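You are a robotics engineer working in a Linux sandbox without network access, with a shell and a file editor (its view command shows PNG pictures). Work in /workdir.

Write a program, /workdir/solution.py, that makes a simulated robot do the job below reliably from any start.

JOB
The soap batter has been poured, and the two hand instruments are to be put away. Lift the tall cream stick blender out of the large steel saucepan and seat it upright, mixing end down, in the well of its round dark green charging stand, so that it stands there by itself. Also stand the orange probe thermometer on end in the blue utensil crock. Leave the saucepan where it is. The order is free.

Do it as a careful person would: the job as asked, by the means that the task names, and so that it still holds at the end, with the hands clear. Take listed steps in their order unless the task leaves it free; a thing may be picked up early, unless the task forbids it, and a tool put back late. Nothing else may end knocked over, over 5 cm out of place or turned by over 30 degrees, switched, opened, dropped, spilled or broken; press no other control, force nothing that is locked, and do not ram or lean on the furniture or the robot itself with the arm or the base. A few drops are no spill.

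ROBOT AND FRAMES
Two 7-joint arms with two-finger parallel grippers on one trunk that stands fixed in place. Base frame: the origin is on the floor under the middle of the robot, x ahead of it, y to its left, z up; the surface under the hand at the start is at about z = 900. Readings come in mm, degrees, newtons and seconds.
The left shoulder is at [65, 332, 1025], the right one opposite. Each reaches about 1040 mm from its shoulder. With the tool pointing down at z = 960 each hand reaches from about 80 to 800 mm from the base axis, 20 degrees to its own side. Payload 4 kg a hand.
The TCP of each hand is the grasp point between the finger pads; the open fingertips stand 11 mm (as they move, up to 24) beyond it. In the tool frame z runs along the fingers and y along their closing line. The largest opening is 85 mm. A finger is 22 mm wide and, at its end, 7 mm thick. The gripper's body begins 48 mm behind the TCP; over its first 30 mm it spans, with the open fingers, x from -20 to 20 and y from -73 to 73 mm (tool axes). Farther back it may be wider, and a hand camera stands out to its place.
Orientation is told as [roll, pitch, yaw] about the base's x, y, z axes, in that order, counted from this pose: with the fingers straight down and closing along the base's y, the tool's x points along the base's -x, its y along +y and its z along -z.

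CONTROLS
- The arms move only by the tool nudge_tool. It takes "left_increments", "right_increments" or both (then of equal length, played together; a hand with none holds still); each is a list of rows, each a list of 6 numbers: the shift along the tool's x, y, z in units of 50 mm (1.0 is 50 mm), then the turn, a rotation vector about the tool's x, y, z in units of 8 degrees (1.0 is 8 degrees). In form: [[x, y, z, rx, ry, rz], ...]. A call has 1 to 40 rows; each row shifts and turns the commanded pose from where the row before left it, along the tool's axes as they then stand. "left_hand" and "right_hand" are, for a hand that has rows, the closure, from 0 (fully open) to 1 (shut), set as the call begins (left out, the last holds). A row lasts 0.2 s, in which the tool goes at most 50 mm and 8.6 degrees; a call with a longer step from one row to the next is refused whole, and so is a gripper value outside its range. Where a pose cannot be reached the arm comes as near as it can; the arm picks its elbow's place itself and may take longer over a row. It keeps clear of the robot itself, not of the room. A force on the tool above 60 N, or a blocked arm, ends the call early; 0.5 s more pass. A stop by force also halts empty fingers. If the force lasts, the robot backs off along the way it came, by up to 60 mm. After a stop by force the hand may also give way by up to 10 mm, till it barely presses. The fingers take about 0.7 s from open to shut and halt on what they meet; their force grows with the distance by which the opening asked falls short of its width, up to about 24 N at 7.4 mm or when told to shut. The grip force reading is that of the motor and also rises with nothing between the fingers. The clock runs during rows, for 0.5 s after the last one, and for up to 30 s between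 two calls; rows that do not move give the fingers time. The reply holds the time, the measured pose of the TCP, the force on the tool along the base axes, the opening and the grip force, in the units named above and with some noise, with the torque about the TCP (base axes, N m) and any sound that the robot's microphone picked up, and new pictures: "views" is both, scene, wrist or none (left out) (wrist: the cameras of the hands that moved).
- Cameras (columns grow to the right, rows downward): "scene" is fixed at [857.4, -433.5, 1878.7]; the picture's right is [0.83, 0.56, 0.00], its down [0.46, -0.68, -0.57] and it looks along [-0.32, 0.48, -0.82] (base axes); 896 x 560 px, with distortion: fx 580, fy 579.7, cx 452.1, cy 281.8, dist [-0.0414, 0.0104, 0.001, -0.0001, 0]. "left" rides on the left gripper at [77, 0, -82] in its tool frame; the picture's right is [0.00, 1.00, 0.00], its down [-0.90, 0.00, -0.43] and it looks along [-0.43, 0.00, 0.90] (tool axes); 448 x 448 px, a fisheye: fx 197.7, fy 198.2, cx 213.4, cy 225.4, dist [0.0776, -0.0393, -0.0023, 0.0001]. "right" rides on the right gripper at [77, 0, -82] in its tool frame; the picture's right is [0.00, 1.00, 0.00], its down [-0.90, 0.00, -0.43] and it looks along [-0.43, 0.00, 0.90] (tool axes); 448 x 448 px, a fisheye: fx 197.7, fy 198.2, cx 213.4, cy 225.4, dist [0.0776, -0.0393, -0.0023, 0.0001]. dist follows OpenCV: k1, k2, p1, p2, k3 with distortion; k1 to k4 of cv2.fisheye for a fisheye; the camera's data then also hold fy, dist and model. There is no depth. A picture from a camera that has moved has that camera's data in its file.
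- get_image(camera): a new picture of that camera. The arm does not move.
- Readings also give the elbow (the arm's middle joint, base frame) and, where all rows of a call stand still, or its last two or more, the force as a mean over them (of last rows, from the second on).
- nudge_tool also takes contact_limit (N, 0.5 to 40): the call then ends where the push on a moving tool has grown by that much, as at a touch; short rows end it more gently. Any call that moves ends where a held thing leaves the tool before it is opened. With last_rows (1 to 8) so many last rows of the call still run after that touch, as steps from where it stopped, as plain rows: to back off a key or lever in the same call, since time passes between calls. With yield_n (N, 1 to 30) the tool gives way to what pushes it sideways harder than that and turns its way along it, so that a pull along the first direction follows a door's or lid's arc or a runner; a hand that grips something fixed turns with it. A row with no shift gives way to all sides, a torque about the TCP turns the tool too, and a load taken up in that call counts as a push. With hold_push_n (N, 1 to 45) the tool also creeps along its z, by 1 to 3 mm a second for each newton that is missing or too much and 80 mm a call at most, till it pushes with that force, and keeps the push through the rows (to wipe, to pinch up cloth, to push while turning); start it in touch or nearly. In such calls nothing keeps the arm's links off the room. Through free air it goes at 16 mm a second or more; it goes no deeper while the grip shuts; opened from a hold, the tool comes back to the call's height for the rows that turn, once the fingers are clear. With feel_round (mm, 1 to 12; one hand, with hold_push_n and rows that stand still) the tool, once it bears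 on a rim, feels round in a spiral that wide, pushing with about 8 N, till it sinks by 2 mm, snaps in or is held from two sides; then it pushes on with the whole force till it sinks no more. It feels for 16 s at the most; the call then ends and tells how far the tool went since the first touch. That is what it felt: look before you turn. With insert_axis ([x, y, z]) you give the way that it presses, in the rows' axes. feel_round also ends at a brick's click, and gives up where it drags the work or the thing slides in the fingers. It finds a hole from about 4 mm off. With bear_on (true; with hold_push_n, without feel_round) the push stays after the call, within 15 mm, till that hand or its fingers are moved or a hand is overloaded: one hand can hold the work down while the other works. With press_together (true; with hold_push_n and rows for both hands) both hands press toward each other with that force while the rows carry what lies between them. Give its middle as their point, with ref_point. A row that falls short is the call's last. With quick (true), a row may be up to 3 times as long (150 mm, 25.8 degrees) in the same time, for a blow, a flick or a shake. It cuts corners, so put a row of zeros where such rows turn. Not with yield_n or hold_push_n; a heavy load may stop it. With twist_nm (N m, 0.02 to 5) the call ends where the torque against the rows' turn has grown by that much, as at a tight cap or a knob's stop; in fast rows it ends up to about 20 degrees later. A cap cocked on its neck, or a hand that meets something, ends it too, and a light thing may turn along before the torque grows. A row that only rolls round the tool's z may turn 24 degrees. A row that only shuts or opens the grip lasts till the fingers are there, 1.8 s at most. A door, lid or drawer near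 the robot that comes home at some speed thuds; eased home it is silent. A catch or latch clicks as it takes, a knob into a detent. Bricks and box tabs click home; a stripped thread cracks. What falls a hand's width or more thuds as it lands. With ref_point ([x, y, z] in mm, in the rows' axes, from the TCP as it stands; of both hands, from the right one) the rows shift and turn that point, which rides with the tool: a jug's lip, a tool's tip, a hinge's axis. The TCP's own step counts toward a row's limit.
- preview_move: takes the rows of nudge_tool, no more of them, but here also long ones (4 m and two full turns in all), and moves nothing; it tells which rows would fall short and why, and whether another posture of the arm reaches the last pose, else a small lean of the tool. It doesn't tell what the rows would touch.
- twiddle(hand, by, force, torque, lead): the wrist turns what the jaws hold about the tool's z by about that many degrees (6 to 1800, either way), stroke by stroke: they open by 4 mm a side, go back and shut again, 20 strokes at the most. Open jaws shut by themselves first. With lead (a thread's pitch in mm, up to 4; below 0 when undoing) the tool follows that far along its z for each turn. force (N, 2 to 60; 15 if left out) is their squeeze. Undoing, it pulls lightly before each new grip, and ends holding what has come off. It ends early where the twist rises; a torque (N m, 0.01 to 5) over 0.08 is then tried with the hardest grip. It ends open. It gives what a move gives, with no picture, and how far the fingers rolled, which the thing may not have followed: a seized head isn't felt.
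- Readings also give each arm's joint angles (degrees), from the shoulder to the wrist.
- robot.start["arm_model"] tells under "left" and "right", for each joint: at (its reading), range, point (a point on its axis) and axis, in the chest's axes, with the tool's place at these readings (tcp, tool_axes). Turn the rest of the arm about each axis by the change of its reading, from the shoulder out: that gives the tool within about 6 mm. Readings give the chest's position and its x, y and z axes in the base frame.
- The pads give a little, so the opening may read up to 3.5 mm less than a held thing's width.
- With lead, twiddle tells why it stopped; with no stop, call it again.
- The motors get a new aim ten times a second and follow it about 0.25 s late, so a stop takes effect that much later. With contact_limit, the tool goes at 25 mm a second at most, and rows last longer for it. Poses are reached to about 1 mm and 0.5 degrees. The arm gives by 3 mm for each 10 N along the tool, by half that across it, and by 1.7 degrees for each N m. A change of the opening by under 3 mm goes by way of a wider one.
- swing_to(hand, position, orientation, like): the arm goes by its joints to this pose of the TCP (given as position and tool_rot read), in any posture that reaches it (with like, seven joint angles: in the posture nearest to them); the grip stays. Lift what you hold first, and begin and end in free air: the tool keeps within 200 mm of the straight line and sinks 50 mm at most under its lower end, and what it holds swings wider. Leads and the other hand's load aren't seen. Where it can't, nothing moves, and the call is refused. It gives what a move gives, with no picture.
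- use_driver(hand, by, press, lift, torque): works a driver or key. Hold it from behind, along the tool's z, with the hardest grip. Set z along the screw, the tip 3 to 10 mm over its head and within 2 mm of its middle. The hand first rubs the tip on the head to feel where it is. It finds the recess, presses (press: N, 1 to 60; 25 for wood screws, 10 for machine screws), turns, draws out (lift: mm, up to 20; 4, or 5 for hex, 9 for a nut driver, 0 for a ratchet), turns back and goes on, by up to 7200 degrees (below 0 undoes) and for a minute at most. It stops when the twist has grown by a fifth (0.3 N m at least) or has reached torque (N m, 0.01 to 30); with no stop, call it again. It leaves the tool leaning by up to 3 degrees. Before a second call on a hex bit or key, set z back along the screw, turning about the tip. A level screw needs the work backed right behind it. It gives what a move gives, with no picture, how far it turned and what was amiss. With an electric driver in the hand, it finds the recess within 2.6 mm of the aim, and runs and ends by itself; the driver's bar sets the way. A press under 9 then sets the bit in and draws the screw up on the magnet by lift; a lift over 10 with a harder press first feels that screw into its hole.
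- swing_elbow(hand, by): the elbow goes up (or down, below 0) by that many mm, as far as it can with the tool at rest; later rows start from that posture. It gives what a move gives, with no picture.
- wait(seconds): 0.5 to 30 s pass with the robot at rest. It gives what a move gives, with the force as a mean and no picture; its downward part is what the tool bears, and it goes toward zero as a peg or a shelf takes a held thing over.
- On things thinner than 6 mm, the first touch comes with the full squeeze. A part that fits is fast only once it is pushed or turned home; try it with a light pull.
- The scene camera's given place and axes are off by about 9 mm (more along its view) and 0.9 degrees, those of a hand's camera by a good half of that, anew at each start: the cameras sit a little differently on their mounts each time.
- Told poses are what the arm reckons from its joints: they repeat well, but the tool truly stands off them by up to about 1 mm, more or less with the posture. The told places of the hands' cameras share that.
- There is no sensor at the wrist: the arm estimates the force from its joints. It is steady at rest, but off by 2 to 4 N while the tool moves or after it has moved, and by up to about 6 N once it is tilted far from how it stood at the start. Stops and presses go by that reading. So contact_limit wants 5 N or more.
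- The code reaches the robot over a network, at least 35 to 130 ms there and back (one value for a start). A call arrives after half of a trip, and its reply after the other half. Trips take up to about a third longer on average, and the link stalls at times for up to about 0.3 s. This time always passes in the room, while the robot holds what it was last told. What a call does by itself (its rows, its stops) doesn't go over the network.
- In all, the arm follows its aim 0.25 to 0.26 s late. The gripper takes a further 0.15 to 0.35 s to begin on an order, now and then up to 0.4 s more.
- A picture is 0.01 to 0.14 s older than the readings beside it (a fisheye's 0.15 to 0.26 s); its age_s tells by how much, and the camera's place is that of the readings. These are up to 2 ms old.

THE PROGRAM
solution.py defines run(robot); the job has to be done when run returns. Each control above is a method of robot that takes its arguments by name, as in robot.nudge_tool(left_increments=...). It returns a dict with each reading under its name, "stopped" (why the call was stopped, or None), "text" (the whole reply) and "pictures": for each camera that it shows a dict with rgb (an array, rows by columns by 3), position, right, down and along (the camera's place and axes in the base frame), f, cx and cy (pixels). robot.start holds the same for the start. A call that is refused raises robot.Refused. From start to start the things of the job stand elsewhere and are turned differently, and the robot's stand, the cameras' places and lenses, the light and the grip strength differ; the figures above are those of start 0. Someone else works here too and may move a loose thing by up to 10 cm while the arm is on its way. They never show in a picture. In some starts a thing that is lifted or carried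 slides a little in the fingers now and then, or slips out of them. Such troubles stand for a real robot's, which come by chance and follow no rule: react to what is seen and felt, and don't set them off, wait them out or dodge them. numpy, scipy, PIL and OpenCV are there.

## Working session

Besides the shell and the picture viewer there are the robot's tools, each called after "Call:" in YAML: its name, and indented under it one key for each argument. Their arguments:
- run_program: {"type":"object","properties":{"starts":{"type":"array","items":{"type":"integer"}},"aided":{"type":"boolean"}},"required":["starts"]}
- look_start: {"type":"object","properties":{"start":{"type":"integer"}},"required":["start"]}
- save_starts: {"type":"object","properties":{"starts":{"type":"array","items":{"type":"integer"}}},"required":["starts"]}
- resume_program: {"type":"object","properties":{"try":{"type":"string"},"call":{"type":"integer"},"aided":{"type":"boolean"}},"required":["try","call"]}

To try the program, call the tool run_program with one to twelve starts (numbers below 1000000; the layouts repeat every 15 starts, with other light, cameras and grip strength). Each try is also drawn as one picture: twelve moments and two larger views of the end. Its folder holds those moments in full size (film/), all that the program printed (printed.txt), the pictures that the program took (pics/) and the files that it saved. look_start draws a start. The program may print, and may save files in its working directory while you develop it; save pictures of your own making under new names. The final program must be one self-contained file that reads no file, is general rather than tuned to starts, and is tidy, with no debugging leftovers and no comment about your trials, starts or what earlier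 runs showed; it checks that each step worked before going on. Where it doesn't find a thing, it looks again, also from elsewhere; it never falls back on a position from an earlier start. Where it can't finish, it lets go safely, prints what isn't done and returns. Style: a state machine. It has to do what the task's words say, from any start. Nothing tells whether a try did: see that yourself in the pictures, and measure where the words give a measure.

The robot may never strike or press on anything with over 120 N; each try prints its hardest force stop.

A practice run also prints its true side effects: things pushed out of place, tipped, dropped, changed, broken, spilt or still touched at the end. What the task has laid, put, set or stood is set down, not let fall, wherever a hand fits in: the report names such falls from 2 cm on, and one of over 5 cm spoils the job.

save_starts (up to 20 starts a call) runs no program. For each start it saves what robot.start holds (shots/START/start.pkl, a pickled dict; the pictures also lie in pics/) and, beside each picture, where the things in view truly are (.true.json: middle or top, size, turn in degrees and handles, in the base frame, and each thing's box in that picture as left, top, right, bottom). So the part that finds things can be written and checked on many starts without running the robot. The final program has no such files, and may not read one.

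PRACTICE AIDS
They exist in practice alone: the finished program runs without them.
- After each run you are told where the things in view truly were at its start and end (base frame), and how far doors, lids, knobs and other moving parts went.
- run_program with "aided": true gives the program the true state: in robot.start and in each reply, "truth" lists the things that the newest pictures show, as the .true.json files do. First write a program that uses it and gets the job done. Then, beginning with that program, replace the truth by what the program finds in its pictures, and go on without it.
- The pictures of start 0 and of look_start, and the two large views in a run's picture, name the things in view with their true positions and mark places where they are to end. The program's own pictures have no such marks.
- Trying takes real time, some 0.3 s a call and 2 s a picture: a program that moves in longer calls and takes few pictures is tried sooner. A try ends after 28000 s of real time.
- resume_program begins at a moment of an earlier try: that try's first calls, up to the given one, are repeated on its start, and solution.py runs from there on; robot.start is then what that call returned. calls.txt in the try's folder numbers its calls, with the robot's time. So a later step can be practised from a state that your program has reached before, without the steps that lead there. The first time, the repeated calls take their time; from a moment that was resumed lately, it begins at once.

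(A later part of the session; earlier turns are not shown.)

```bash
cd /workdir/dev; sed -n 420,440p p3_vision.py; cat p4_body.py
```

```text
        shown = {}
        for thing in things:
            if self.holders.get(thing):
                self.loosen(thing, self.poses[thing].spread(SLIDE))
            fits = self.held_fits if self.holders.get(thing) else self.resting_fits
            found = [Sighting(camera, picture.told, picture.pose.inverse() @ fit.pose, shape, fit, quality)
                     for camera, picture in self.pictures.items() for shape, fit, quality in fits(picture, thing)]
            DEBUG.setdefault('found', {})[thing] = found
            found.sort(key=lambda sighting: -sighting.quality - 0.25 * self.agrees(thing, sighting))
            if found and not self.agrees(thing, found[0]) and found[0].quality > 0.4:
                DEBUG.setdefault('log', []).append('RESTART %s%d %s q%.2f chi%.0f' % (thing[:2], [s is found[0].shape for s in SHAPES[thing]].index(True), found[0].camera, found[0].quality, DEBUG.get('chi', 0)))
                self.restart(thing, found[0])
            shown[thing] = set()
            for sighting in found:
                if sighting.camera not in shown[thing] and self.agrees(thing, sighting):
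                    DEBUG.setdefault('log', []).append('%s:%s %.2f/%.0f' % (thing[:2], sighting.camera[0], sighting.quality, DEBUG['chi']))
                    self.fuse(thing, sighting)
                    shown[thing].add(sighting.camera)
        return shown


# ---------------------------------------------------------------- moving

CLUTTER = (0.0, 0.0, 5000.0, COUNTER + 65)  # a post for the small things that lie about
HANDLES = (5300.0, 0.0, 5000.0, COUNTER + 130)  # and one for jars and handles, to keep over where possible


class Trouble(Exception):
    """A step did not go as planned."""


def other(hand):
    return HANDS[1 - HANDS.index(hand)]


class Body:
    """The robot's controls, its latest readings, and moves that keep clear of what is known."""

    def __init__(self, robot):
        self.robot = robot
        self.now = robot.start
        chest = Pose(np.array(self.now['chest position']), np.array(self.now['chest axes']).T)
        self.arms = {hand: Arm(self.now['arm_model'][hand], chest) for hand in HANDS}
        self.loads = {}
        self.random = np.random.default_rng(0)

    def pose(self, hand):
        R = Rotation.from_euler('xyz', self.now[hand + '_tool_rot'], degrees=True).as_matrix()
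        return Pose(np.array(self.now[hand + '_position']), R @ TOOL_DOWN)

    def joints(self, hand):
        return np.array(self.now[hand + '_joint angles'])

    def opening(self, hand):
        return self.now[hand + '_opening']

    def carried(self, hand):
        return np.vstack([hand_balls(self.opening(hand)), self.loads.get(hand, np.zeros((0, 4)))])

    def balls(self, hand, postures=None):
        postures = [self.joints(hand)] if postures is None else postures
        return self.arms[hand].balls(np.array(postures), self.carried(hand)).reshape(-1, 4)

    def rest(self):
        self.now = self.robot.wait(seconds=0.5)

    def set_fingers(self, hand, opening):
        if abs(self.opening(hand) - opening) > 3:
            self.now = self.robot.nudge_tool(**{hand + '_increments': [[0.0] * 6] * 5,
                                                hand + '_hand': float(1 - opening / WIDEST)})

    def play(self, hand, poses, mm=35.0, degrees=7.5, **stops):
        """Follows the poses; gives the reason if the move was stopped."""
        rows = rows_along(poses, mm, degrees)
        for i in range(0, len(rows), 40):
            self.now = self.robot.nudge_tool(**{hand + '_increments': rows[i:i + 40]}, **stops)
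            if self.now['stopped']:
                break
        return self.now['stopped']

    def glide(self, hand, *corners, **options):
        """Goes straight from corner to corner, and checks that the hand got to the last one."""
        self.play(hand, line(self.pose(hand), *corners), **options)
        self.check_arrival(hand, corners[-1])

    def retreat(self, hand, *corners):
        """Goes straight from corner to corner, as far as the arm can with ease."""
        poses = line(self.pose(hand), *corners)
        track = self.arms[hand].follow(self.joints(hand), poses)
        self.play(hand, poses[:max(len(track) if len(track) == len(poses) else len(track) - 2, 2)], mm=20)

    def touch_down(self, hand, goal, mm, newtons):
        """Goes slowly toward the goal; tells whether something was touched on the way."""
        return bool(self.play(hand, line(self.pose(hand), goal), mm=mm, contact_limit=newtons))

    def is_at(self, hand, goal):
        step = self.pose(hand).step_to(goal)
        return np.linalg.norm(step[:3]) < 6 and np.linalg.norm(step[3:]) < 3

    def check_arrival(self, hand, goal):
        if self.now['stopped'] or not self.is_at(hand, goal):
            raise Trouble('the %s hand did not get to its goal (%s)' % (hand, self.now['stopped'] or 'out of reach'))

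    def swing(self, hand, posture, pose=None):
        """Goes by the joints to the posture, in halves if the whole way is refused."""
        pose = pose or self.arms[hand].poses(posture[None])[0]
        with warnings.catch_warnings():
            warnings.simplefilter('ignore')
            angles = Rotation.from_matrix(pose.R @ TOOL_DOWN).as_euler('xyz', degrees=True)
        try:
            self.now = self.robot.swing_to(hand=hand, position=pose.p.tolist(), orientation=angles.tolist(),
                                           like=posture.tolist())
        except self.robot.Refused:
            NOTE('REFUSED', self.joints(hand), posture)
            if np.abs(posture - self.joints(hand)).max() < 12:
                raise
            self.swing(hand, (posture + self.joints(hand)) / 2)
            self.swing(hand, posture, pose)
        self.check_arrival(hand, pose)

    def room(self, hand, postures, posts):
        """For each posture, how far the arm and its load keep from the posts and from the other arm."""
        return gaps(self.arms[hand].balls(postures, self.carried(hand)), posts, self.balls(other(hand)))

    def clearance(self, hand, track, posts):
        """The least room along the track, once it has left the tight place in which it may begin."""
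        room = self.room(hand, track, posts)
        leaving = np.logical_and.accumulate(np.append(np.diff(room) > 0.5, False))
        return room[~leaving | (room > 8)].min()

    def route(self, plan, posts):
        """The best clear way to the plan's pose: a rise, postures to swing through, and a descent."""
        hand, arm = plan.hand, self.arms[plan.hand]

        def risers(pose, posture):
            yield 0, posture
            for rise in (60, 130, 200):
                poses = line(pose, pose.shifted(rise * UP))
                track = arm.follow(posture, poses)
                if len(track) < len(poses) or self.clearance(hand, track, posts) < 5:
                    return
                yield rise, track[-1]

        found = []
        ends = itertools.product(risers(self.pose(hand), self.joints(hand)), risers(plan.pose, plan.posture))
        for ((rise, a), (drop, b)), arch in itertools.product(ends, range(4)):
            legs = max(int(np.abs(b - a).max() / 80) + 1, 3 if arch else 1)
            t = np.linspace(0, 1, legs + 1)[:, None]
            stops = a + (b - a) * t + np.sin(np.pi * t) * arch * np.array([0, -8, 0, -3, 0, 0, 0])
            stops = np.clip(stops, arm.low + 1, arm.high - 1)
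            track = np.vstack([np.linspace(*leg, 14) for leg in zip(stops, stops[1:])])
            clear = self.clearance(hand, track, posts + [CLUTTER])
            if clear > 8:
                near = max(35 - clear, 0) + max(20 - self.room(hand, track, [HANDLES]).min(), 0) / 10
                found.append(((rise + drop) / 30 + arch * 1.5 + near, rise, stops[1:], drop))
        return min(found, key=lambda way: way[0])[1:] if found else None

    def travel(self, plans, posts):
        """Takes a hand through free air to the first of the plans to which there is a way; gives that plan."""
        for plan in plans[:8]:
            hand = plan.hand
            if self.is_at(hand, plan.pose):
                return plan
            way = self.route(plan, posts)
            if way is None:
                continue
            rise, stops, drop = way
            if rise:
                self.glide(hand, self.pose(hand).shifted(rise * UP))
            try:
                for posture in stops[:-1]:
                    self.swing(hand, posture)
                self.swing(hand, stops[-1], plan.pose.shifted(drop * UP))
            except self.robot.Refused:
                continue
            if drop:
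                self.glide(hand, plan.pose)
            return plan
        raise Trouble('there is no clear way for the arm')

    def carry(self, hand, goals, posts):
        """Takes the hand up, across and down to the first goal to which there is a way, without tipping it."""
        arm, start = self.arms[hand], self.pose(hand)
        for goal in goals[:4]:
            aside, found = np.cross(UP, unit(goal.p - start.p)), []
            for rise, bow in itertools.product((0, 50, 100), (0, 70, -70, 140, -140)):
                top = max(start.p[2], goal.p[2]) + rise
                a, b = (pose.shifted((top - pose.p[2]) * UP) for pose in (start, goal))
                over = [blend(a, b, t).shifted(bow * np.sin(np.pi * t) * aside) for t in np.linspace(0, 1, 9)]
                poses = line(start, *over, goal)
                track = arm.follow(self.joints(hand), poses)
                clear = self.clearance(hand, track, posts) if len(track) == len(poses) else 0
                if clear > 5:
                    cost = rise / 25 + abs(bow) / 40 + max(35 - clear, 0) / 2 + arm.strain(track).max()
                    found.append((cost, poses))
            if found:
                self.play(hand, min(found, key=lambda way: way[0])[1], mm=25)
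                return self.check_arrival(hand, goal)
        raise Trouble('there is no clear way to carry it')


# ---------------------------------------------------------------- choosing poses

# A pose for a hand and the arm's posture there; style tells how the grip that follows is made.
Plan = namedtuple('Plan', 'cost hand pose posture style')

CASE_OPENING, CASE_HOVER = 54.0, 85.0
CROCK_HOVER = CROCK_HEIGHT - CROCK_FLOOR + 35
CROCK_LEAN = 4.5
BLENDER_HOVER = 150.0
OVER_THE_FINGERS = np.array([-0.1, 0.0, 1.0])  # the middle of a hand camera's free view, in tool axes


def best_first(plans):
    return sorted((plan for plan in plans if np.isfinite(plan.cost)), key=lambda plan: plan.cost)


def effort(a, b):
    return np.abs(a - b).sum(-1) / 300


def crowding(pose, opening, posts, doubts):
    """A cost that grows as the hand comes near the posts, or into the doubts, where something may be."""
    balls = balls_at(pose, hand_balls(opening))
    clear = gap(balls, posts)
    return (max(22 - clear, 0) / 10) ** 2 + 1.5 * ramp(gap(balls, doubts), 0, -30) if clear > 2 else np.inf


def approaches(arm, hovers, *goals):
    """For each hover pose its posture, and the strain there and at the goals that are reached from it."""
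    postures, strain = arm.postures(hovers)
    for poses in goals:
        near, reached = arm.solve(poses, postures, 12)
        strain = strain + np.where(reached, arm.strain(near), np.inf)
    return postures, strain


def thermometer_grip(thermometer, lean, side, roll):
    """The tool's pose for a pinch of the lying case, leaning toward the probe, with the camera on either side."""
    along = unit(thermometer.R[:, 0] * [1, 1, 0])
    R = turn(along, roll) @ turn(np.cross(along, UP), lean) @ axes_from(-UP, side * along)
    fingertips = np.array([(x, y, z) for x in (-11, 11) for y, z in ((-23, 22.5), (23, 22.5), (-34, 19.5), (34, 19.5))])
    p = thermometer.p - 15 * along - 15 * R[:, 2]
    return Pose(np.append(p[:2], COUNTER + 2.5 - (fingertips @ R[2]).min()), R)


def thermometer_release(crock, held, azimuth, lean):
    """The tool's pose when the held thermometer stands on its tip, leaning just short of the crock's rim."""
    R = facing(azimuth, lean) @ np.diag([-1.0, 1.0, -1.0])
    foot = np.sign(lean) * 42 - (CROCK_HEIGHT - CROCK_FLOOR) * np.tan(np.radians(lean))
    tip = crock.p + CROCK_FLOOR * UP + foot * heading(azimuth)
    return Pose(tip - R @ TIP, R) @ held.inverse()


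def release_plans(body, hand, held, crock, posture, posts, doubts):
    """Poses over the crock from which the hand, coming from this posture, may stand the thermometer in it."""
    choices = []
    for style in itertools.product(range(0, 360, 20), (CROCK_LEAN, -CROCK_LEAN)):
        pose = thermometer_release(crock, held, *style)
        cost = crowding(pose, CASE_OPENING, posts, doubts)
        if np.isfinite(cost):
            choices.append((cost, pose, style))
    if not choices:
        return []
    costs, poses, styles = zip(*choices)
    hovers = [pose.shifted(CROCK_HOVER * UP) for pose in poses]
    postures, strains = approaches(body.arms[hand], hovers, poses, [pose.backed(70) for pose in poses])
    return best_first(Plan(cost + 0.7 * strain + effort(posture, q), hand, hover, q, style)
                      for cost, strain, hover, q, style in zip(costs, strains, hovers, postures, styles))


def thermometer_plans(body, thermometer, crock, posts, doubts):
    """Poses over the lying thermometer for grips with which the crock can be reached too."""
    plans = []
    for hand, side, lean in itertools.product(HANDS, (-1, 1), range(-20, 41, 10)):
        styles = [(lean, side, roll) for roll in (0, -10, 10)]
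        grips = [thermometer_grip(thermometer, *style) for style in styles]
        if gap(balls_at(grips[0], hand_balls(CASE_OPENING)[:7]), [CLUTTER]) < -35:
            continue
        hovers = [grip.shifted(CASE_HOVER * UP) for grip in grips]
        postures, strains = approaches(body.arms[hand], hovers, grips)
        if np.isinf(strains).all():
            continue
        held = grips[0].inverse() @ thermometer
        releases = release_plans(body, hand, held, crock, postures[strains.argmin()], posts, doubts)
        grazing = max(angle_between(CAMERA - held.p, held.R[:, 2]) - 45, 0) / 20
        for style, grip, hover, posture, strain in zip(styles, grips, hovers, postures, strains):
            cost = strain + crowding(grip, CASE_OPENING, posts, doubts) + (releases[0].cost if releases else np.inf)
            cost += abs(style[2]) / 8 + ((lean - 20) / 25) ** 2 + grazing ** 2
            cost += effort(body.joints(hand), posture) / 2 + 1.5 * (hand == 'left')
            plans.append(Plan(cost, hand, hover, posture, style))
    return best_first(plans)


def blender_hold(dip):
    """The blender's pose in the frame of a tool that grips its body, dipping by so many degrees."""
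    R = facing(0, dip)
    return Pose(BLENDER_GRIP * UP - 4 * R[:, 2], R).inverse()


def blender_grip(foot, held, azimuth):
    """The tool's pose, pointing along azimuth, when the held blender stands upright at foot."""
    return Pose(foot, turn(UP, azimuth)) @ Pose(held.p, axes_from(held.R[:, 2], UP)).inverse()


def upright_plans(body, hand, foot, held, posts, doubts):
    """Poses a little way back from grips on a blender that stands at foot."""
    straight = bearing(foot - body.arms[hand].shoulder)
    azimuths = [straight + off for off in range(-45, 46, 15)]
    grips = [blender_grip(foot, held, azimuth) for azimuth in azimuths]
    hovers = [grip.backed(BLENDER_HOVER).shifted(60 * UP) for grip in grips]
    postures, strains = approaches(body.arms[hand], hovers, grips, [grip.shifted(190 * UP) for grip in grips])
    return best_first(Plan(strain + max(crowding(pose, WIDEST, posts, doubts) for pose in (grip, grip.backed(110), hover)),
                           hand, hover, posture, (held, azimuth))
                      for strain, grip, hover, posture, azimuth in zip(strains, grips, hovers, postures, azimuths))


def blender_plans(body, blender, seat, posts, doubts):
    """Poses before the blender for grips with which it can be seated too, each with the plan at the seat."""
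    pairs = []
    for hand, dip in itertools.product(HANDS, (4, 14)):
        seats = upright_plans(body, hand, seat, blender_hold(dip), posts, doubts)
        if seats:
            pairs += [(plan._replace(cost=plan.cost + seats[0].cost + dip / 30 + (hand == 'right')), seats[0])
                      for plan in upright_plans(body, hand, blender, blender_hold(dip), posts, doubts)]
    return sorted(pairs, key=lambda pair: pair[0].cost)


def view_plans(body, hand, marks, sight, posts, busy):
    """Poses from which the hand's camera sees all the marks, and the first of them along about sight.

    They are picked from many postures at random; busy are the balls where the other arm will be.
    """
    arm, now = body.arms[hand], body.joints(hand)
    q = body.random.uniform((-130, -45, 0, 30, -100, -100, -150), (130, 60, 0, 130, 100, 100, 150), (80000, 7))
    places, axes = arm.chain(q)[2:]
    eyes = places + axes @ CAMERA
    cost = arm.strain(q) + effort(now, q) + np.linalg.norm(marks[0] - eyes, axis=1) / 130
    cost += (angle_between(marks[0] - eyes, sight) / 30) ** 2 + ((angle_between(eyes - marks[0], UP) - 55) / 15) ** 2
    for mark in marks:
        cost += (np.maximum(angle_between(mark - eyes, axes @ OVER_THE_FINGERS) - 22, 0) / 8) ** 2
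    keep = np.argsort(cost)[:500]
    q, eyes, cost = q[keep], eyes[keep], cost[keep]
    balls = arm.balls(q, hand_balls(WIDEST))
    clear = gaps(balls, [], busy)
    cost += (np.maximum(170 - clear, 0) / 30) ** 2
    cost[(clear < 50) | (gaps(balls, posts + [HANDLES]) < 50)] = np.inf
    beams = np.insert(np.linspace(marks[0], eyes, 20, axis=1), 3, 40.0, axis=-1)
    screens = [post for post in posts if np.hypot(*(marks[0][:2] - post[:2])) > post[2]]
    cost += np.maximum(-gaps(beams, screens, busy), 0) / 12
    return best_first(Plan(*plan, None) for plan in zip(cost, itertools.repeat(hand), arm.poses(q), q))
```

```bash
cd /workdir/dev; cat p5_job.py; cat p6_debug.py; cat build.sh dry.sh; cat t_sim.py
```

```text
# ---------------------------------------------------------------- the job

TASKS = {'thermometer': 'the thermometer is not standing in the crock',
         'blender': 'the blender is not seated in its stand'}
NEEDS = {'thermometer': ('thermometer', 'crock'), 'blender': ('blender', 'stand')}
MOST_TRIES = 8
CORD_REACH = 245.0
LOOKOUTS = (('left', (750, 250), -15), ('right', (600, -200), 15),
            ('left', (650, 0), -60), ('right', (650, 50), 60))


class Job:
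    """A state machine: each state is a method that does one step, checks it and gives the next state."""

    def __init__(self, robot):
        self.robot = robot
        self.body = Body(robot)
        self.world = World(self.body)
        self.done, self.lifted = set(), set()
        self.tries = dict.fromkeys(TASKS, 0)
        self.lookouts = list(LOOKOUTS)
        self.task = self.plan = self.pan = self.source = None
        self.close_in = False

    def run(self):
        state = self.take_stock
        while state:
            TRACE(self, state)
            try:
                state = state()
            except (Trouble, self.robot.Refused) as trouble:
                print('%s: %s' % (state.__name__, trouble))
                state = self.recover
        for task in TASKS.keys() - self.done:
            print('Not done:', TASKS[task])

    # What the states share

    def look(self, *cameras):
        """Checks the hold and takes pictures at rest; gives the cameras that show each thing."""
        self.body.rest()
        if self.has_lost_hold():
            raise Trouble('the %s has left the fingers' % self.task)
        replies = {camera: self.robot.get_image(camera=camera) for camera in cameras}
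        things = [thing for thing in SHAPES if thing != 'thermometer' or thing not in self.done]
        shown = self.world.see({camera: reply['pictures'][camera] for camera, reply in replies.items()}, things)
        SEEN(self, replies, shown)
        if shown['blender'] and not self.holding('blender'):
            foot = self.world.pose('blender').p
            if self.pan is None or np.linalg.norm(foot - self.pan) < 150:
                self.pan = foot
        if self.holding(self.task):
            self.body.loads[self.plan.hand] = balls_at(self.world.poses[self.task], BALLS[self.task])
        return shown

    def holding(self, thing):
        return self.world.holders.get(thing)

    def seat(self):
        return self.world.pose('stand').p + WELL_FLOOR * UP

    def posts(self, blender=True):
        """Upright cylinders round what stands on the counter; a tall thing not yet found may be anywhere ahead."""
        sizes = {'stand': (STAND_RADIUS, STAND_HEIGHT), 'crock': (CROCK_RADIUS, CROCK_HEIGHT)}
        if 'thermometer' in self.done:
            sizes['crock'] = (CROCK_RADIUS + 15, CROCK_FLOOR + CASE_LENGTH + PROBE_LENGTH + 5)
        if blender and not self.holding('blender'):
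            sizes['blender'] = (33, WELL_FLOOR + BLENDER_HEIGHT)
        posts = [(*self.pan[:2], PAN_REACH, COUNTER + PAN_HEIGHT)] if self.pan is not None else []
        for thing, (radius, height) in sizes.items():
            place = (*self.world.pose(thing).p[:2], radius) if thing in self.world.poses else (5600, 0, 5000)
            posts.append((*place, COUNTER + height))
        return posts

    def cord(self):
        """Where the stand's cord may be."""
        return [(*self.seat()[:2], CORD_REACH, COUNTER + 70)] if 'stand' in self.world.poses else []

    def doubts(self):
        """Where the stand's cord or the pan's handle may be."""
        return self.cord() + ([(*self.pan[:2], HANDLE_REACH, COUNTER + PAN_HEIGHT)] if self.pan is not None else [])

    def watch(self, hand, marks, azimuth, postures):
        """Has the idle hand's camera watch the marks, clear of the other arm in these postures."""
        busy, sight = self.body.balls(other(hand), postures), facing(azimuth, 35)[:, 2]
        self.body.travel(view_plans(self.body, hand, marks, sight, self.posts(), busy), self.posts())
        self.body.set_fingers(hand, WIDEST)

    def marks(self):
        """The points to keep in view while the present task's thing is put away."""
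        if self.task == 'thermometer':
            return [self.world.pose('crock').p + CROCK_HEIGHT * UP]
        return [self.seat() + 25 * UP, self.seat() + 300 * UP]

    def watch_anew(self):
        """Has the idle hand watch from another side."""
        self.withdraw()
        hand = other(self.plan.hand)
        azimuth = bearing(self.marks()[0] - self.body.pose(hand).p) + (45 if self.tries[self.task] % 2 else -45)
        self.watch(hand, self.marks(), azimuth, [self.body.joints(self.plan.hand)])

    def varied(self, plans):
        """The plans in an order that is left more to chance with every setback."""
        chance = 1.5 * max(self.tries[self.task] - 2, 0)
        return sorted(plans, key=lambda plan: plan.cost + chance * self.body.random.random())

    def close_fingers(self, narrowest, widest, errors):
        hand = self.plan.hand
        self.source = self.world.pose(self.task)
        self.body.set_fingers(hand, 0)
        self.body.rest()
        if not narrowest < self.body.opening(hand) < widest:
            raise Trouble('the fingers closed to %.0f mm' % self.body.opening(hand))
        self.world.hand_over(self.task, hand, errors)
        self.body.loads[hand] = balls_at(self.world.poses[self.task], BALLS[self.task])
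        self.lifted.add(self.task)

    def has_lost_hold(self):
        return self.holding(self.task) and self.body.opening(self.plan.hand) < 12

    def let_go(self):
        """Notes that the hand is empty. The blender is looked for where it was held, the thermometer anywhere."""
        self.body.loads.pop(self.plan.hand)
        self.world.hand_over(self.task, None, (3, 3, 3, 1, 1, 0))
        if self.task == 'thermometer' or self.world.pose('blender').p[2] > COUNTER + WELL_FLOOR + 8:
            self.world.forget(self.task)

    def withdraw(self):
        """Takes the working hand out of the tight place it may be in: up with a load, else back and open."""
        if not self.close_in:
            return
        self.close_in = False
        body, hand = self.body, self.plan.hand
        pose = body.pose(hand)
        if self.holding(self.task):
            lowest = balls_at(pose, body.loads[hand])[:, 2].min()
            body.retreat(hand, pose.shifted(max(COUNTER + CROCK_HEIGHT + 25 - lowest, 0) * UP))
        else:
            body.set_fingers(hand, CASE_OPENING if self.task == 'thermometer' else WIDEST)
            body.retreat(hand, pose.backed(55), pose.backed(110).shifted(50 * pose.R[2, 2] * UP + 50 * UP))

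    def is_in_crock(self, views):
        """Whether so many of the newest pictures show the orange case at one spot over the crock's mouth."""
        spots = np.mgrid[-75:76:3, -75:76:3, CROCK_HEIGHT + 10:CROCK_HEIGHT + 51:5].reshape(3, -1).T
        spots = self.world.pose('crock').p + spots[np.hypot(spots[:, 0], spots[:, 1]) < 75]
        votes = sum((share > 0.7) & seen for share, seen in
                    (picture.paint_at(ORANGE, spots) for picture in self.world.pictures.values()))
        return (votes >= views).sum() > 10

    def is_seated(self):
        blender = self.world.pose('blender')
        off = blender.p - self.seat()
        return np.hypot(*off[:2]) < 12 and abs(off[2]) < 8 and angle_between(blender.R[:, 2], UP) < 4

    # States that find out where the job stands

    def take_stock(self):
        """Looks with all cameras, notes what is done, and picks what to do next."""
        poses = self.world.poses
        shown = self.look(*CAMERAS)
        if 'thermometer' in self.lifted and 'crock' in poses and self.is_in_crock(1 if 'thermometer' in self.done else 2):
            self.done.add('thermometer')
            self.world.forget('thermometer')
        else:
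            self.done.discard('thermometer')
        if shown['blender'] and 'stand' in poses and self.is_seated():
            self.done.add('blender')
        else:
            self.done.discard('blender')
        tasks = [task for task in TASKS if task not in self.done and self.tries[task] < MOST_TRIES]
        if not tasks:
            return None
        unseen = any(not shown.get(thing) for thing in NEEDS[tasks[0]]) or 'blender' not in poses
        if unseen and self.lookouts:
            return self.look_around
        self.task = next((task for task in tasks if all(thing in poses for thing in NEEDS[task])), None)
        if self.task is None:
            return None
        self.tries[self.task] += 1
        self.lookouts = list(LOOKOUTS)
        return self.reach_thermometer if self.task == 'thermometer' else self.reach_blender

    def look_around(self):
        """Turns a hand's camera on the next part of the counter."""
        hand, spot, azimuth = self.lookouts.pop(0)
        self.watch(hand, [np.array([*spot, COUNTER + 150])], azimuth, [self.body.joints(other(hand))])
        return self.take_stock

    def recover(self):
        """Gets the hand clear after a setback, and goes on with what it holds, if anything."""
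        self.body.rest()
        if self.has_lost_hold():
            self.let_go()
        self.withdraw()
        if not self.holding(self.task):
            return self.take_stock
        self.tries[self.task] += 1
        if self.tries[self.task] > MOST_TRIES:
            return self.put_back
        self.look(*CAMERAS)
        return self.carry_thermometer if self.task == 'thermometer' else self.carry_blender

    def put_back(self):
        """Sets what is held down where it was taken from or, failing that, right where it is."""
        body, hand = self.body, self.plan.hand
        goal = self.source @ self.world.poses[self.task].inverse()
        if self.tries[self.task] <= MOST_TRIES + 1:
            over = goal.shifted((body.pose(hand).p[2] - goal.p[2]) * UP)
            if np.linalg.norm(over.p - body.pose(hand).p) < 30:
                body.glide(hand, over, mm=15)
            else:
                body.carry(hand, [goal.shifted(170 * UP)], self.posts())
        lowest = balls_at(body.pose(hand), body.loads[hand])[:, 2].min()
        body.touch_down(hand, body.pose(hand).shifted((COUNTER - 25 - lowest) * UP), 5, 10)
        self.close_in = True
        return self.release

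    # States for the thermometer

    def reach_thermometer(self):
        body, posts, doubts = self.body, self.posts(), self.doubts()
        thermometer, crock = self.world.pose('thermometer'), self.world.pose('crock')
        plans = self.varied(thermometer_plans(body, thermometer, crock, posts, doubts))
        if not plans:
            raise Trouble('no grip on the thermometer can be reached')
        hand, idle = plans[0].hand, other(plans[0].hand)
        held = thermometer_grip(thermometer, *plans[0].style).inverse() @ thermometer
        releases = release_plans(body, hand, held, crock, plans[0].posture, posts, doubts)
        self.watch(idle, self.marks(), -70 if idle == 'left' else 70,
                   [body.joints(hand), plans[0].posture] + [plan.posture for plan in releases[:2]])
        body.set_fingers(hand, CASE_OPENING)
        self.plan = body.travel([plan for plan in plans if plan.hand == hand], posts)
        return self.grip_thermometer

    def grip_thermometer(self):
        """Goes down in steps, and sees before each that the thermometer still lies there."""
        body, hand = self.body, self.plan.hand
        aim = self.plan.pose.shifted(-CASE_HOVER * UP)
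        for cameras, height in (((hand, 'scene'), 28), ((hand,), 0), ((hand,), None)):
            shown = self.look(*cameras)
            grip = thermometer_grip(self.world.pose('thermometer'), *self.plan.style)
            step, slack = aim.step_to(grip), 6 if height is None else 20
            if not shown['thermometer'] or np.linalg.norm(step[:3]) > slack or np.linalg.norm(step[3:]) > 8:
                raise Trouble('the thermometer is not seen where it lay')
            if height is not None:
                aim, self.close_in = grip, True
                body.glide(hand, grip.shifted(height * UP), mm=20, contact_limit=12)
        self.close_fingers(CASE_WIDTH - 6, CASE_WIDTH + 4, (1, 5, 1, 1, 1, 4))
        return self.lift_thermometer

    def lift_thermometer(self):
        """Tips the case up. Near the stand the probe may lie under the cord, so it is first drawn out lengthwise."""
        body, hand = self.body, self.plan.hand
        thermometer = self.world.pose('thermometer')
        tip = Pose(thermometer.at(TIP), thermometer.R)
        raised = tip.stepped(np.array([0, 0, 4, 0, 8, 0]))
        corners = [raised @ tip.inverse() @ body.pose(hand)]
        near_cord = gap(balls_at(thermometer, BALLS['thermometer'][4:]), self.cord()) < 0
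        for _ in range(6 if near_cord else 0):
            drawn = corners[-1].shifted(-22 * raised.R[:, 0])
            poses = line(body.pose(hand), *corners, drawn, drawn.shifted(85 * UP))
            track = body.arms[hand].follow(body.joints(hand), poses)
            if len(track) < len(poses) or body.room(hand, track[-6:], self.posts()).min() < 8:
                break
            corners.append(drawn)
        body.glide(hand, *corners, corners[-1].shifted(70 * UP), mm=15)
        self.close_in = False
        self.look(hand)
        return self.carry_thermometer

    def carry_thermometer(self):
        body, hand = self.body, self.plan.hand
        plans = release_plans(body, hand, self.world.poses['thermometer'], self.world.pose('crock'),
                              body.joints(hand), self.posts(), self.doubts())
        self.plan = body.travel(self.varied(plans), self.posts())
        return self.stand_thermometer

    def stand_thermometer(self):
        """Lowers the probe into the crock till the tip touches its floor."""
        body, hand = self.body, self.plan.hand
        aim = self.plan.pose.shifted(-CROCK_HOVER * UP)
        for cameras, height in ((CAMERAS, 110), (HANDS, 20), (HANDS, None)):
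            shown = self.look(*cameras)
            if not shown['crock'] and not self.look(*CAMERAS)['crock']:
                self.watch_anew()
                raise Trouble('the crock is not seen')
            release = thermometer_release(self.world.pose('crock'), self.world.poses['thermometer'], *self.plan.style)
            if np.linalg.norm(release.p - aim.p) > 20 or crowding(release, CASE_OPENING, self.posts(), []) > 10:
                raise Trouble('the crock or the held thermometer has shifted')
            if height is not None:
                aim, self.close_in = release, True
                body.glide(hand, release.shifted((body.pose(hand).p[2] - release.p[2]) * UP), release.shifted(height * UP),
                           mm=20, contact_limit=12)
        touched = body.touch_down(hand, release.shifted(-12 * UP), 2, 6)
        NOTE('tip', touched, body.pose(hand).p - release.p)
        if not touched or self.has_lost_hold() or body.pose(hand).p[2] > release.p[2] + 9:
            raise Trouble('the tip did not come to the floor of the crock')
        return self.release

    def release(self):
        self.let_go()
        self.withdraw()
        return self.take_stock

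    # States for the blender

    def reach_blender(self):
        body = self.body
        pairs = blender_plans(body, self.world.pose('blender').p, self.seat(), self.posts(blender=False), self.doubts())
        if not pairs:
            raise Trouble('no grip on the blender can be reached')
        hand, seating = pairs[0][0].hand, pairs[0][1]

        def watch_stand():
            postures, _ = body.arms[hand].postures([blender_grip(self.seat(), *seating.style)])
            self.watch(other(hand), self.marks(), seating.style[1] + (90 if hand == 'left' else -90), postures)

        hand_is_in_the_way = self.plan is not None and self.plan.hand == hand
        if not hand_is_in_the_way:
            watch_stand()
        body.set_fingers(hand, WIDEST)
        self.plan = body.travel([plan for plan, _ in pairs if plan.hand == hand], self.posts())
        if hand_is_in_the_way:
            watch_stand()
        return self.grip_blender

    def grip_blender(self):
        """Goes in by steps, and sees before each that the blender still stands there."""
        body, hand = self.body, self.plan.hand
        aim = self.plan.pose.shifted(-60 * UP).backed(-BLENDER_HOVER)
        for cameras, back in (((hand, 'scene'), 55), ((hand,), 0), ((hand,), None)):
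            shown = self.look(*cameras)
            grip = blender_grip(self.world.pose('blender').p, *self.plan.style)
            if not shown['blender'] or np.linalg.norm(grip.p - aim.p) > (6 if back is None else 20):
                raise Trouble('the blender is not seen where it stood')
            if back is not None:
                aim, self.close_in = grip, True
                body.glide(hand, grip.backed(back), mm=18)
        self.close_fingers(BLENDER_WIDTH - 5, BLENDER_WIDTH + 5, (3, 3, 0.5, 0.4, 0.4, 0))
        return self.lift_blender

    def lift_blender(self):
        """Lifts the bell well over the pan's rim. A blender that slides far down is set back for a new grip."""
        body, hand = self.body, self.plan.hand
        for _ in range(3):
            rise = COUNTER + PAN_HEIGHT + 55 - self.world.pose('blender').p[2]
            if rise < 12:
                break
            body.retreat(hand, body.pose(hand).shifted(rise * UP))
            self.look(*CAMERAS)
            if body.pose(hand).p[2] - self.world.pose('blender').p[2] > BLENDER_HEIGHT - 60:
                return self.put_back
        self.close_in = False
        return self.carry_blender

    def carry_blender(self):
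        body, hand, held = self.body, self.plan.hand, self.world.poses['blender']
        plans = upright_plans(body, hand, self.seat(), held, self.posts(), self.doubts())
        body.carry(hand, [blender_grip(self.seat() + 90 * UP, *plan.style) for plan in plans], self.posts())
        return self.seat_blender

    def seat_blender(self):
        """Lines the bell up just over the well, then lowers it till it rests on the well's floor."""
        body, hand = self.body, self.plan.hand
        azimuth = bearing(body.pose(hand).R[:, 2])
        over_rim = (STAND_HEIGHT - WELL_FLOOR + 9) * UP
        for _ in range(5):
            shown = self.look(other(hand), 'scene')
            if not (shown['stand'] and shown['blender']):
                self.watch_anew()
                raise Trouble('the stand and the blender are not both seen')
            seated = blender_grip(self.seat(), self.world.poses['blender'], azimuth)
            blender = self.world.pose('blender')
            off = blender.p - self.seat() - over_rim
            NOTE('off', off, angle_between(blender.R[:, 2], UP))
            if np.hypot(*off[:2]) > 60:
                raise Trouble('the stand is not under the blender')
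            if np.hypot(*off[:2]) < 2 and off[2] < 6 and angle_between(blender.R[:, 2], UP) < 1.5:
                break
            self.close_in = True
            body.glide(hand, seated.shifted(over_rim + max(off[2], 0) * UP), seated.shifted(over_rim), mm=15, contact_limit=12)
        touched = body.touch_down(hand, seated.shifted(-8 * UP), 3, 8)
        self.look(other(hand), 'scene')
        NOTE('seat', touched, body.pose(hand).p - seated.p)
        if not (touched and self.is_seated()):
            raise Trouble('the bell did not come to the floor of the well')
        return self.release


def run(robot):
    Job(robot).run()


np.set_printoptions(precision=1, suppress=True, linewidth=200)
import pickle
LOG = []
KEYS = {'cordless stick blender': 'blender', "blender's charging stand": 'stand', 'probe thermometer': 'thermometer', 'utensil crock': 'crock'}
def NOTE(*a): open('trace.txt', 'a').write('      ' + ' '.join(map(str, a)) + '\n')
def TRACE(job, state):
    open('trace.txt', 'a').write('%.0f %s %s\n' % (job.body.now['time'], state.__name__, job.plan and (job.plan.hand, job.plan.style if job.task == 'thermometer' else '')))
def SEEN(job, replies, shown):
    w = job.world; T = {KEYS.get(t['name']): t for r in replies.values() for t in r.get('truth', [])}; o = []
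    for n in SHAPES:
        if n not in w.poses: continue
        p = w.pose(n); c = p.at(dict(stand=[0, 0, 20], crock=[0, 0, 80], blender=[0, 0, 180.5], thermometer=[59, 0, 0])[n])
        o.append('%s%s%s' % (n[:2], 'E' if n in T else '', np.round(c - (T[n]['centre'] if n in T else 0)).astype(int)))
    NOTE('look %.0f' % job.body.now['time'], *o, '|', *DEBUG.pop('log', []))
    LOG.append(dict(now={k: v for k, v in job.body.now.items() if k not in ('pictures', 'truth', 'text')}, pics={c: {k: v for k, v in r['pictures'][c].items() if k != 'rgb'} for c, r in replies.items()}, truth=T,
                    poses={k: (v.p, v.R) for k, v in w.poses.items()}, holders=dict(w.holders), cov=w.covariance.copy()))
    pickle.dump(LOG, open('log.pkl', 'wb'))
cd /workdir/dev; cat p1_geom.py p2_kin.py p3_vision.py p4_body.py p5_job.py p6_debug.py > ../solution.py; python3 -m pyflakes ../solution.py 2>/dev/null || python3 -m py_compile ../solution.py
cd /workdir/dev; sh build.sh; x=$1
(python3 t_sim.py $(for i in 0 1 2 3 4 5 6 7; do echo $i$x; done) > /tmp/a.txt 2>&1 &  python3 t_sim.py $(for i in 8 9 10 11 12 13 14; do echo $i$x; done) > /tmp/b.txt 2>&1; wait); cat /tmp/a.txt /tmp/b.txt
"""Kinematic dry run of the job with perfect knowledge: checks the planners only."""
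import sys, time, data, os
args = sys.argv[1:]
exec(open('../solution.py').read())
def true_pose(name, t):
    if name == 'thermometer':
        a = -heading(t['yaw']); return Pose(np.array(t['centre']) - a * 59, axes_from(UP, a))
    return Pose(np.array([*t['centre'][:2], t['foot_top_z'][0]]), np.eye(3))
class Sim:
    class Refused(Exception): pass
    def __init__(s, st): s.start = st; s.now = {k: v for k, v in st.items() if k != 'pictures'}; s.now['stopped'] = None; s.b = Body(s); s.notes = []
    def setq(s, h, q):
        p = s.b.arms[h].poses(np.array([q]))[0]; s.now = dict(s.now, stopped=None)
        s.now[h + '_joint angles'] = list(q); s.now[h + '_position'] = list(p.p)
        with warnings.catch_warnings():
            warnings.simplefilter('ignore'); s.now[h + '_tool_rot'] = list(Rotation.from_matrix(p.R @ TOOL_DOWN).as_euler('xyz', degrees=True))
        s.b.now = s.now; return s.now
    def wait(s, seconds): return dict(s.now, stopped=None)
    def swing_to(s, hand, position, orientation, like):
        s.now['time'] += np.abs(np.array(like) - s.b.joints(hand)).max() / 20 + 1; s.notes.append(hand[0] + 's')
        goal = Pose(np.array(position), Rotation.from_euler('xyz', orientation, degrees=True).as_matrix() @ TOOL_DOWN)
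        return s.setq(hand, s.b.arms[hand].solve([goal], [like], 6)[0][0])
    def nudge_tool(s, contact_limit=None, **k):
        h = 'left' if 'left_increments' in k else 'right'; rows = np.array(k[h + '_increments']); s.now['time'] += len(rows) * .2 + .5
        if h + '_hand' in k:
            o = 85 * (1 - k[h + '_hand']); s.now = dict(s.now); s.now[h + '_opening'] = o or (32 if s.job.task == 'thermometer' else 43); s.b.now = s.now; return s.now
        p = s.b.pose(h); q = s.b.joints(h); t = s.job.task
        for r in rows:
            p = p.stepped(r * [50, 50, 50, 8, 8, 8]); q = s.b.arms[h].solve([p], [q], 5)[0][0]
            if contact_limit in (6, 8) and (p @ s.job.world.poses[t]).at(TIP if t == 'thermometer' else [0, 0, 0])[2] < (910 if t == 'thermometer' else 913):
                return dict(s.setq(h, q), stopped='touch')
        return s.setq(h, q)
def trial(st, P, tag):
    sim = Sim(st); job = sim.job = Job(sim); w = job.world; w.poses.update(P); job.pan = P['blender'].p; out = []
    job.look = lambda *c: {t: {'scene'} for t in SHAPES}
    job.is_in_crock = lambda v: 'thermometer' not in w.poses
    def tr(j, state):
        if state.__name__ in ('grip_thermometer', 'stand_thermometer'): out.append('%s%s %.1f' % (j.plan.hand[0], j.plan.style, j.plan.cost))
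        if state.__name__ == 'grip_blender': out.append('%s %.1f' % (j.plan.hand[0], j.plan.cost))
        if state.__name__ in ('grip_thermometer', 'grip_blender'): o = other(j.plan.hand); out.append('W%s%.0f' % (j.body.pose(o).p.astype(int), bearing(j.body.pose(o).R[:, 2])))
    msgs = []; import builtins; globals().update(TRACE=tr, NOTE=lambda *a: None, print=lambda *a: msgs.append(' '.join(a))); t0 = time.time(); job.run(); globals()['print'] = builtins.print; out = out[:6] + sorted(set(msgs))
    print(tag, 'OK' if len(job.done) == 2 else 'FAIL', list(job.tries.values()), 't=%.0f cpu=%.0f' % (sim.now['time'], time.time() - t0), *out, len(sim.notes), flush=True)
for a in args:
    s, _, seed = a.partition('+'); st, T = data.start(int(s)); P = {n: true_pose(n, T[n]) for n in SHAPES}
    if seed:
        rng = np.random.default_rng([int(s), int(seed)])
        while True:
            n = rng.choice(['thermometer', 'thermometer', 'crock', 'stand', 'blender']); Q = dict(P); d = 100 * heading(rng.uniform(0, 360))
            Q[n] = Pose(P[n].p + d, turn(UP, rng.uniform(-25, 25)) @ P[n].R)
            ps = [(*Q['crock'].p[:2], 62, 1060), (*Q['stand'].p[:2], 56, 940), (*Q['blender'].p[:2], 125, 1026)]
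            if gap(balls_at(Q['thermometer'], BALLS['thermometer']), ps) > 15 and all(np.hypot(x[0] - y[0], x[1] - y[1]) > x[2] + y[2] + 15 for x, y in itertools.combinations(ps, 2)) and Q[n].p[0] > P['stand'].p[0] - 290: break
        P = Q; a += ' %s%s' % (n[:2], d[:2].astype(int))
    trial(st, P, a)
```

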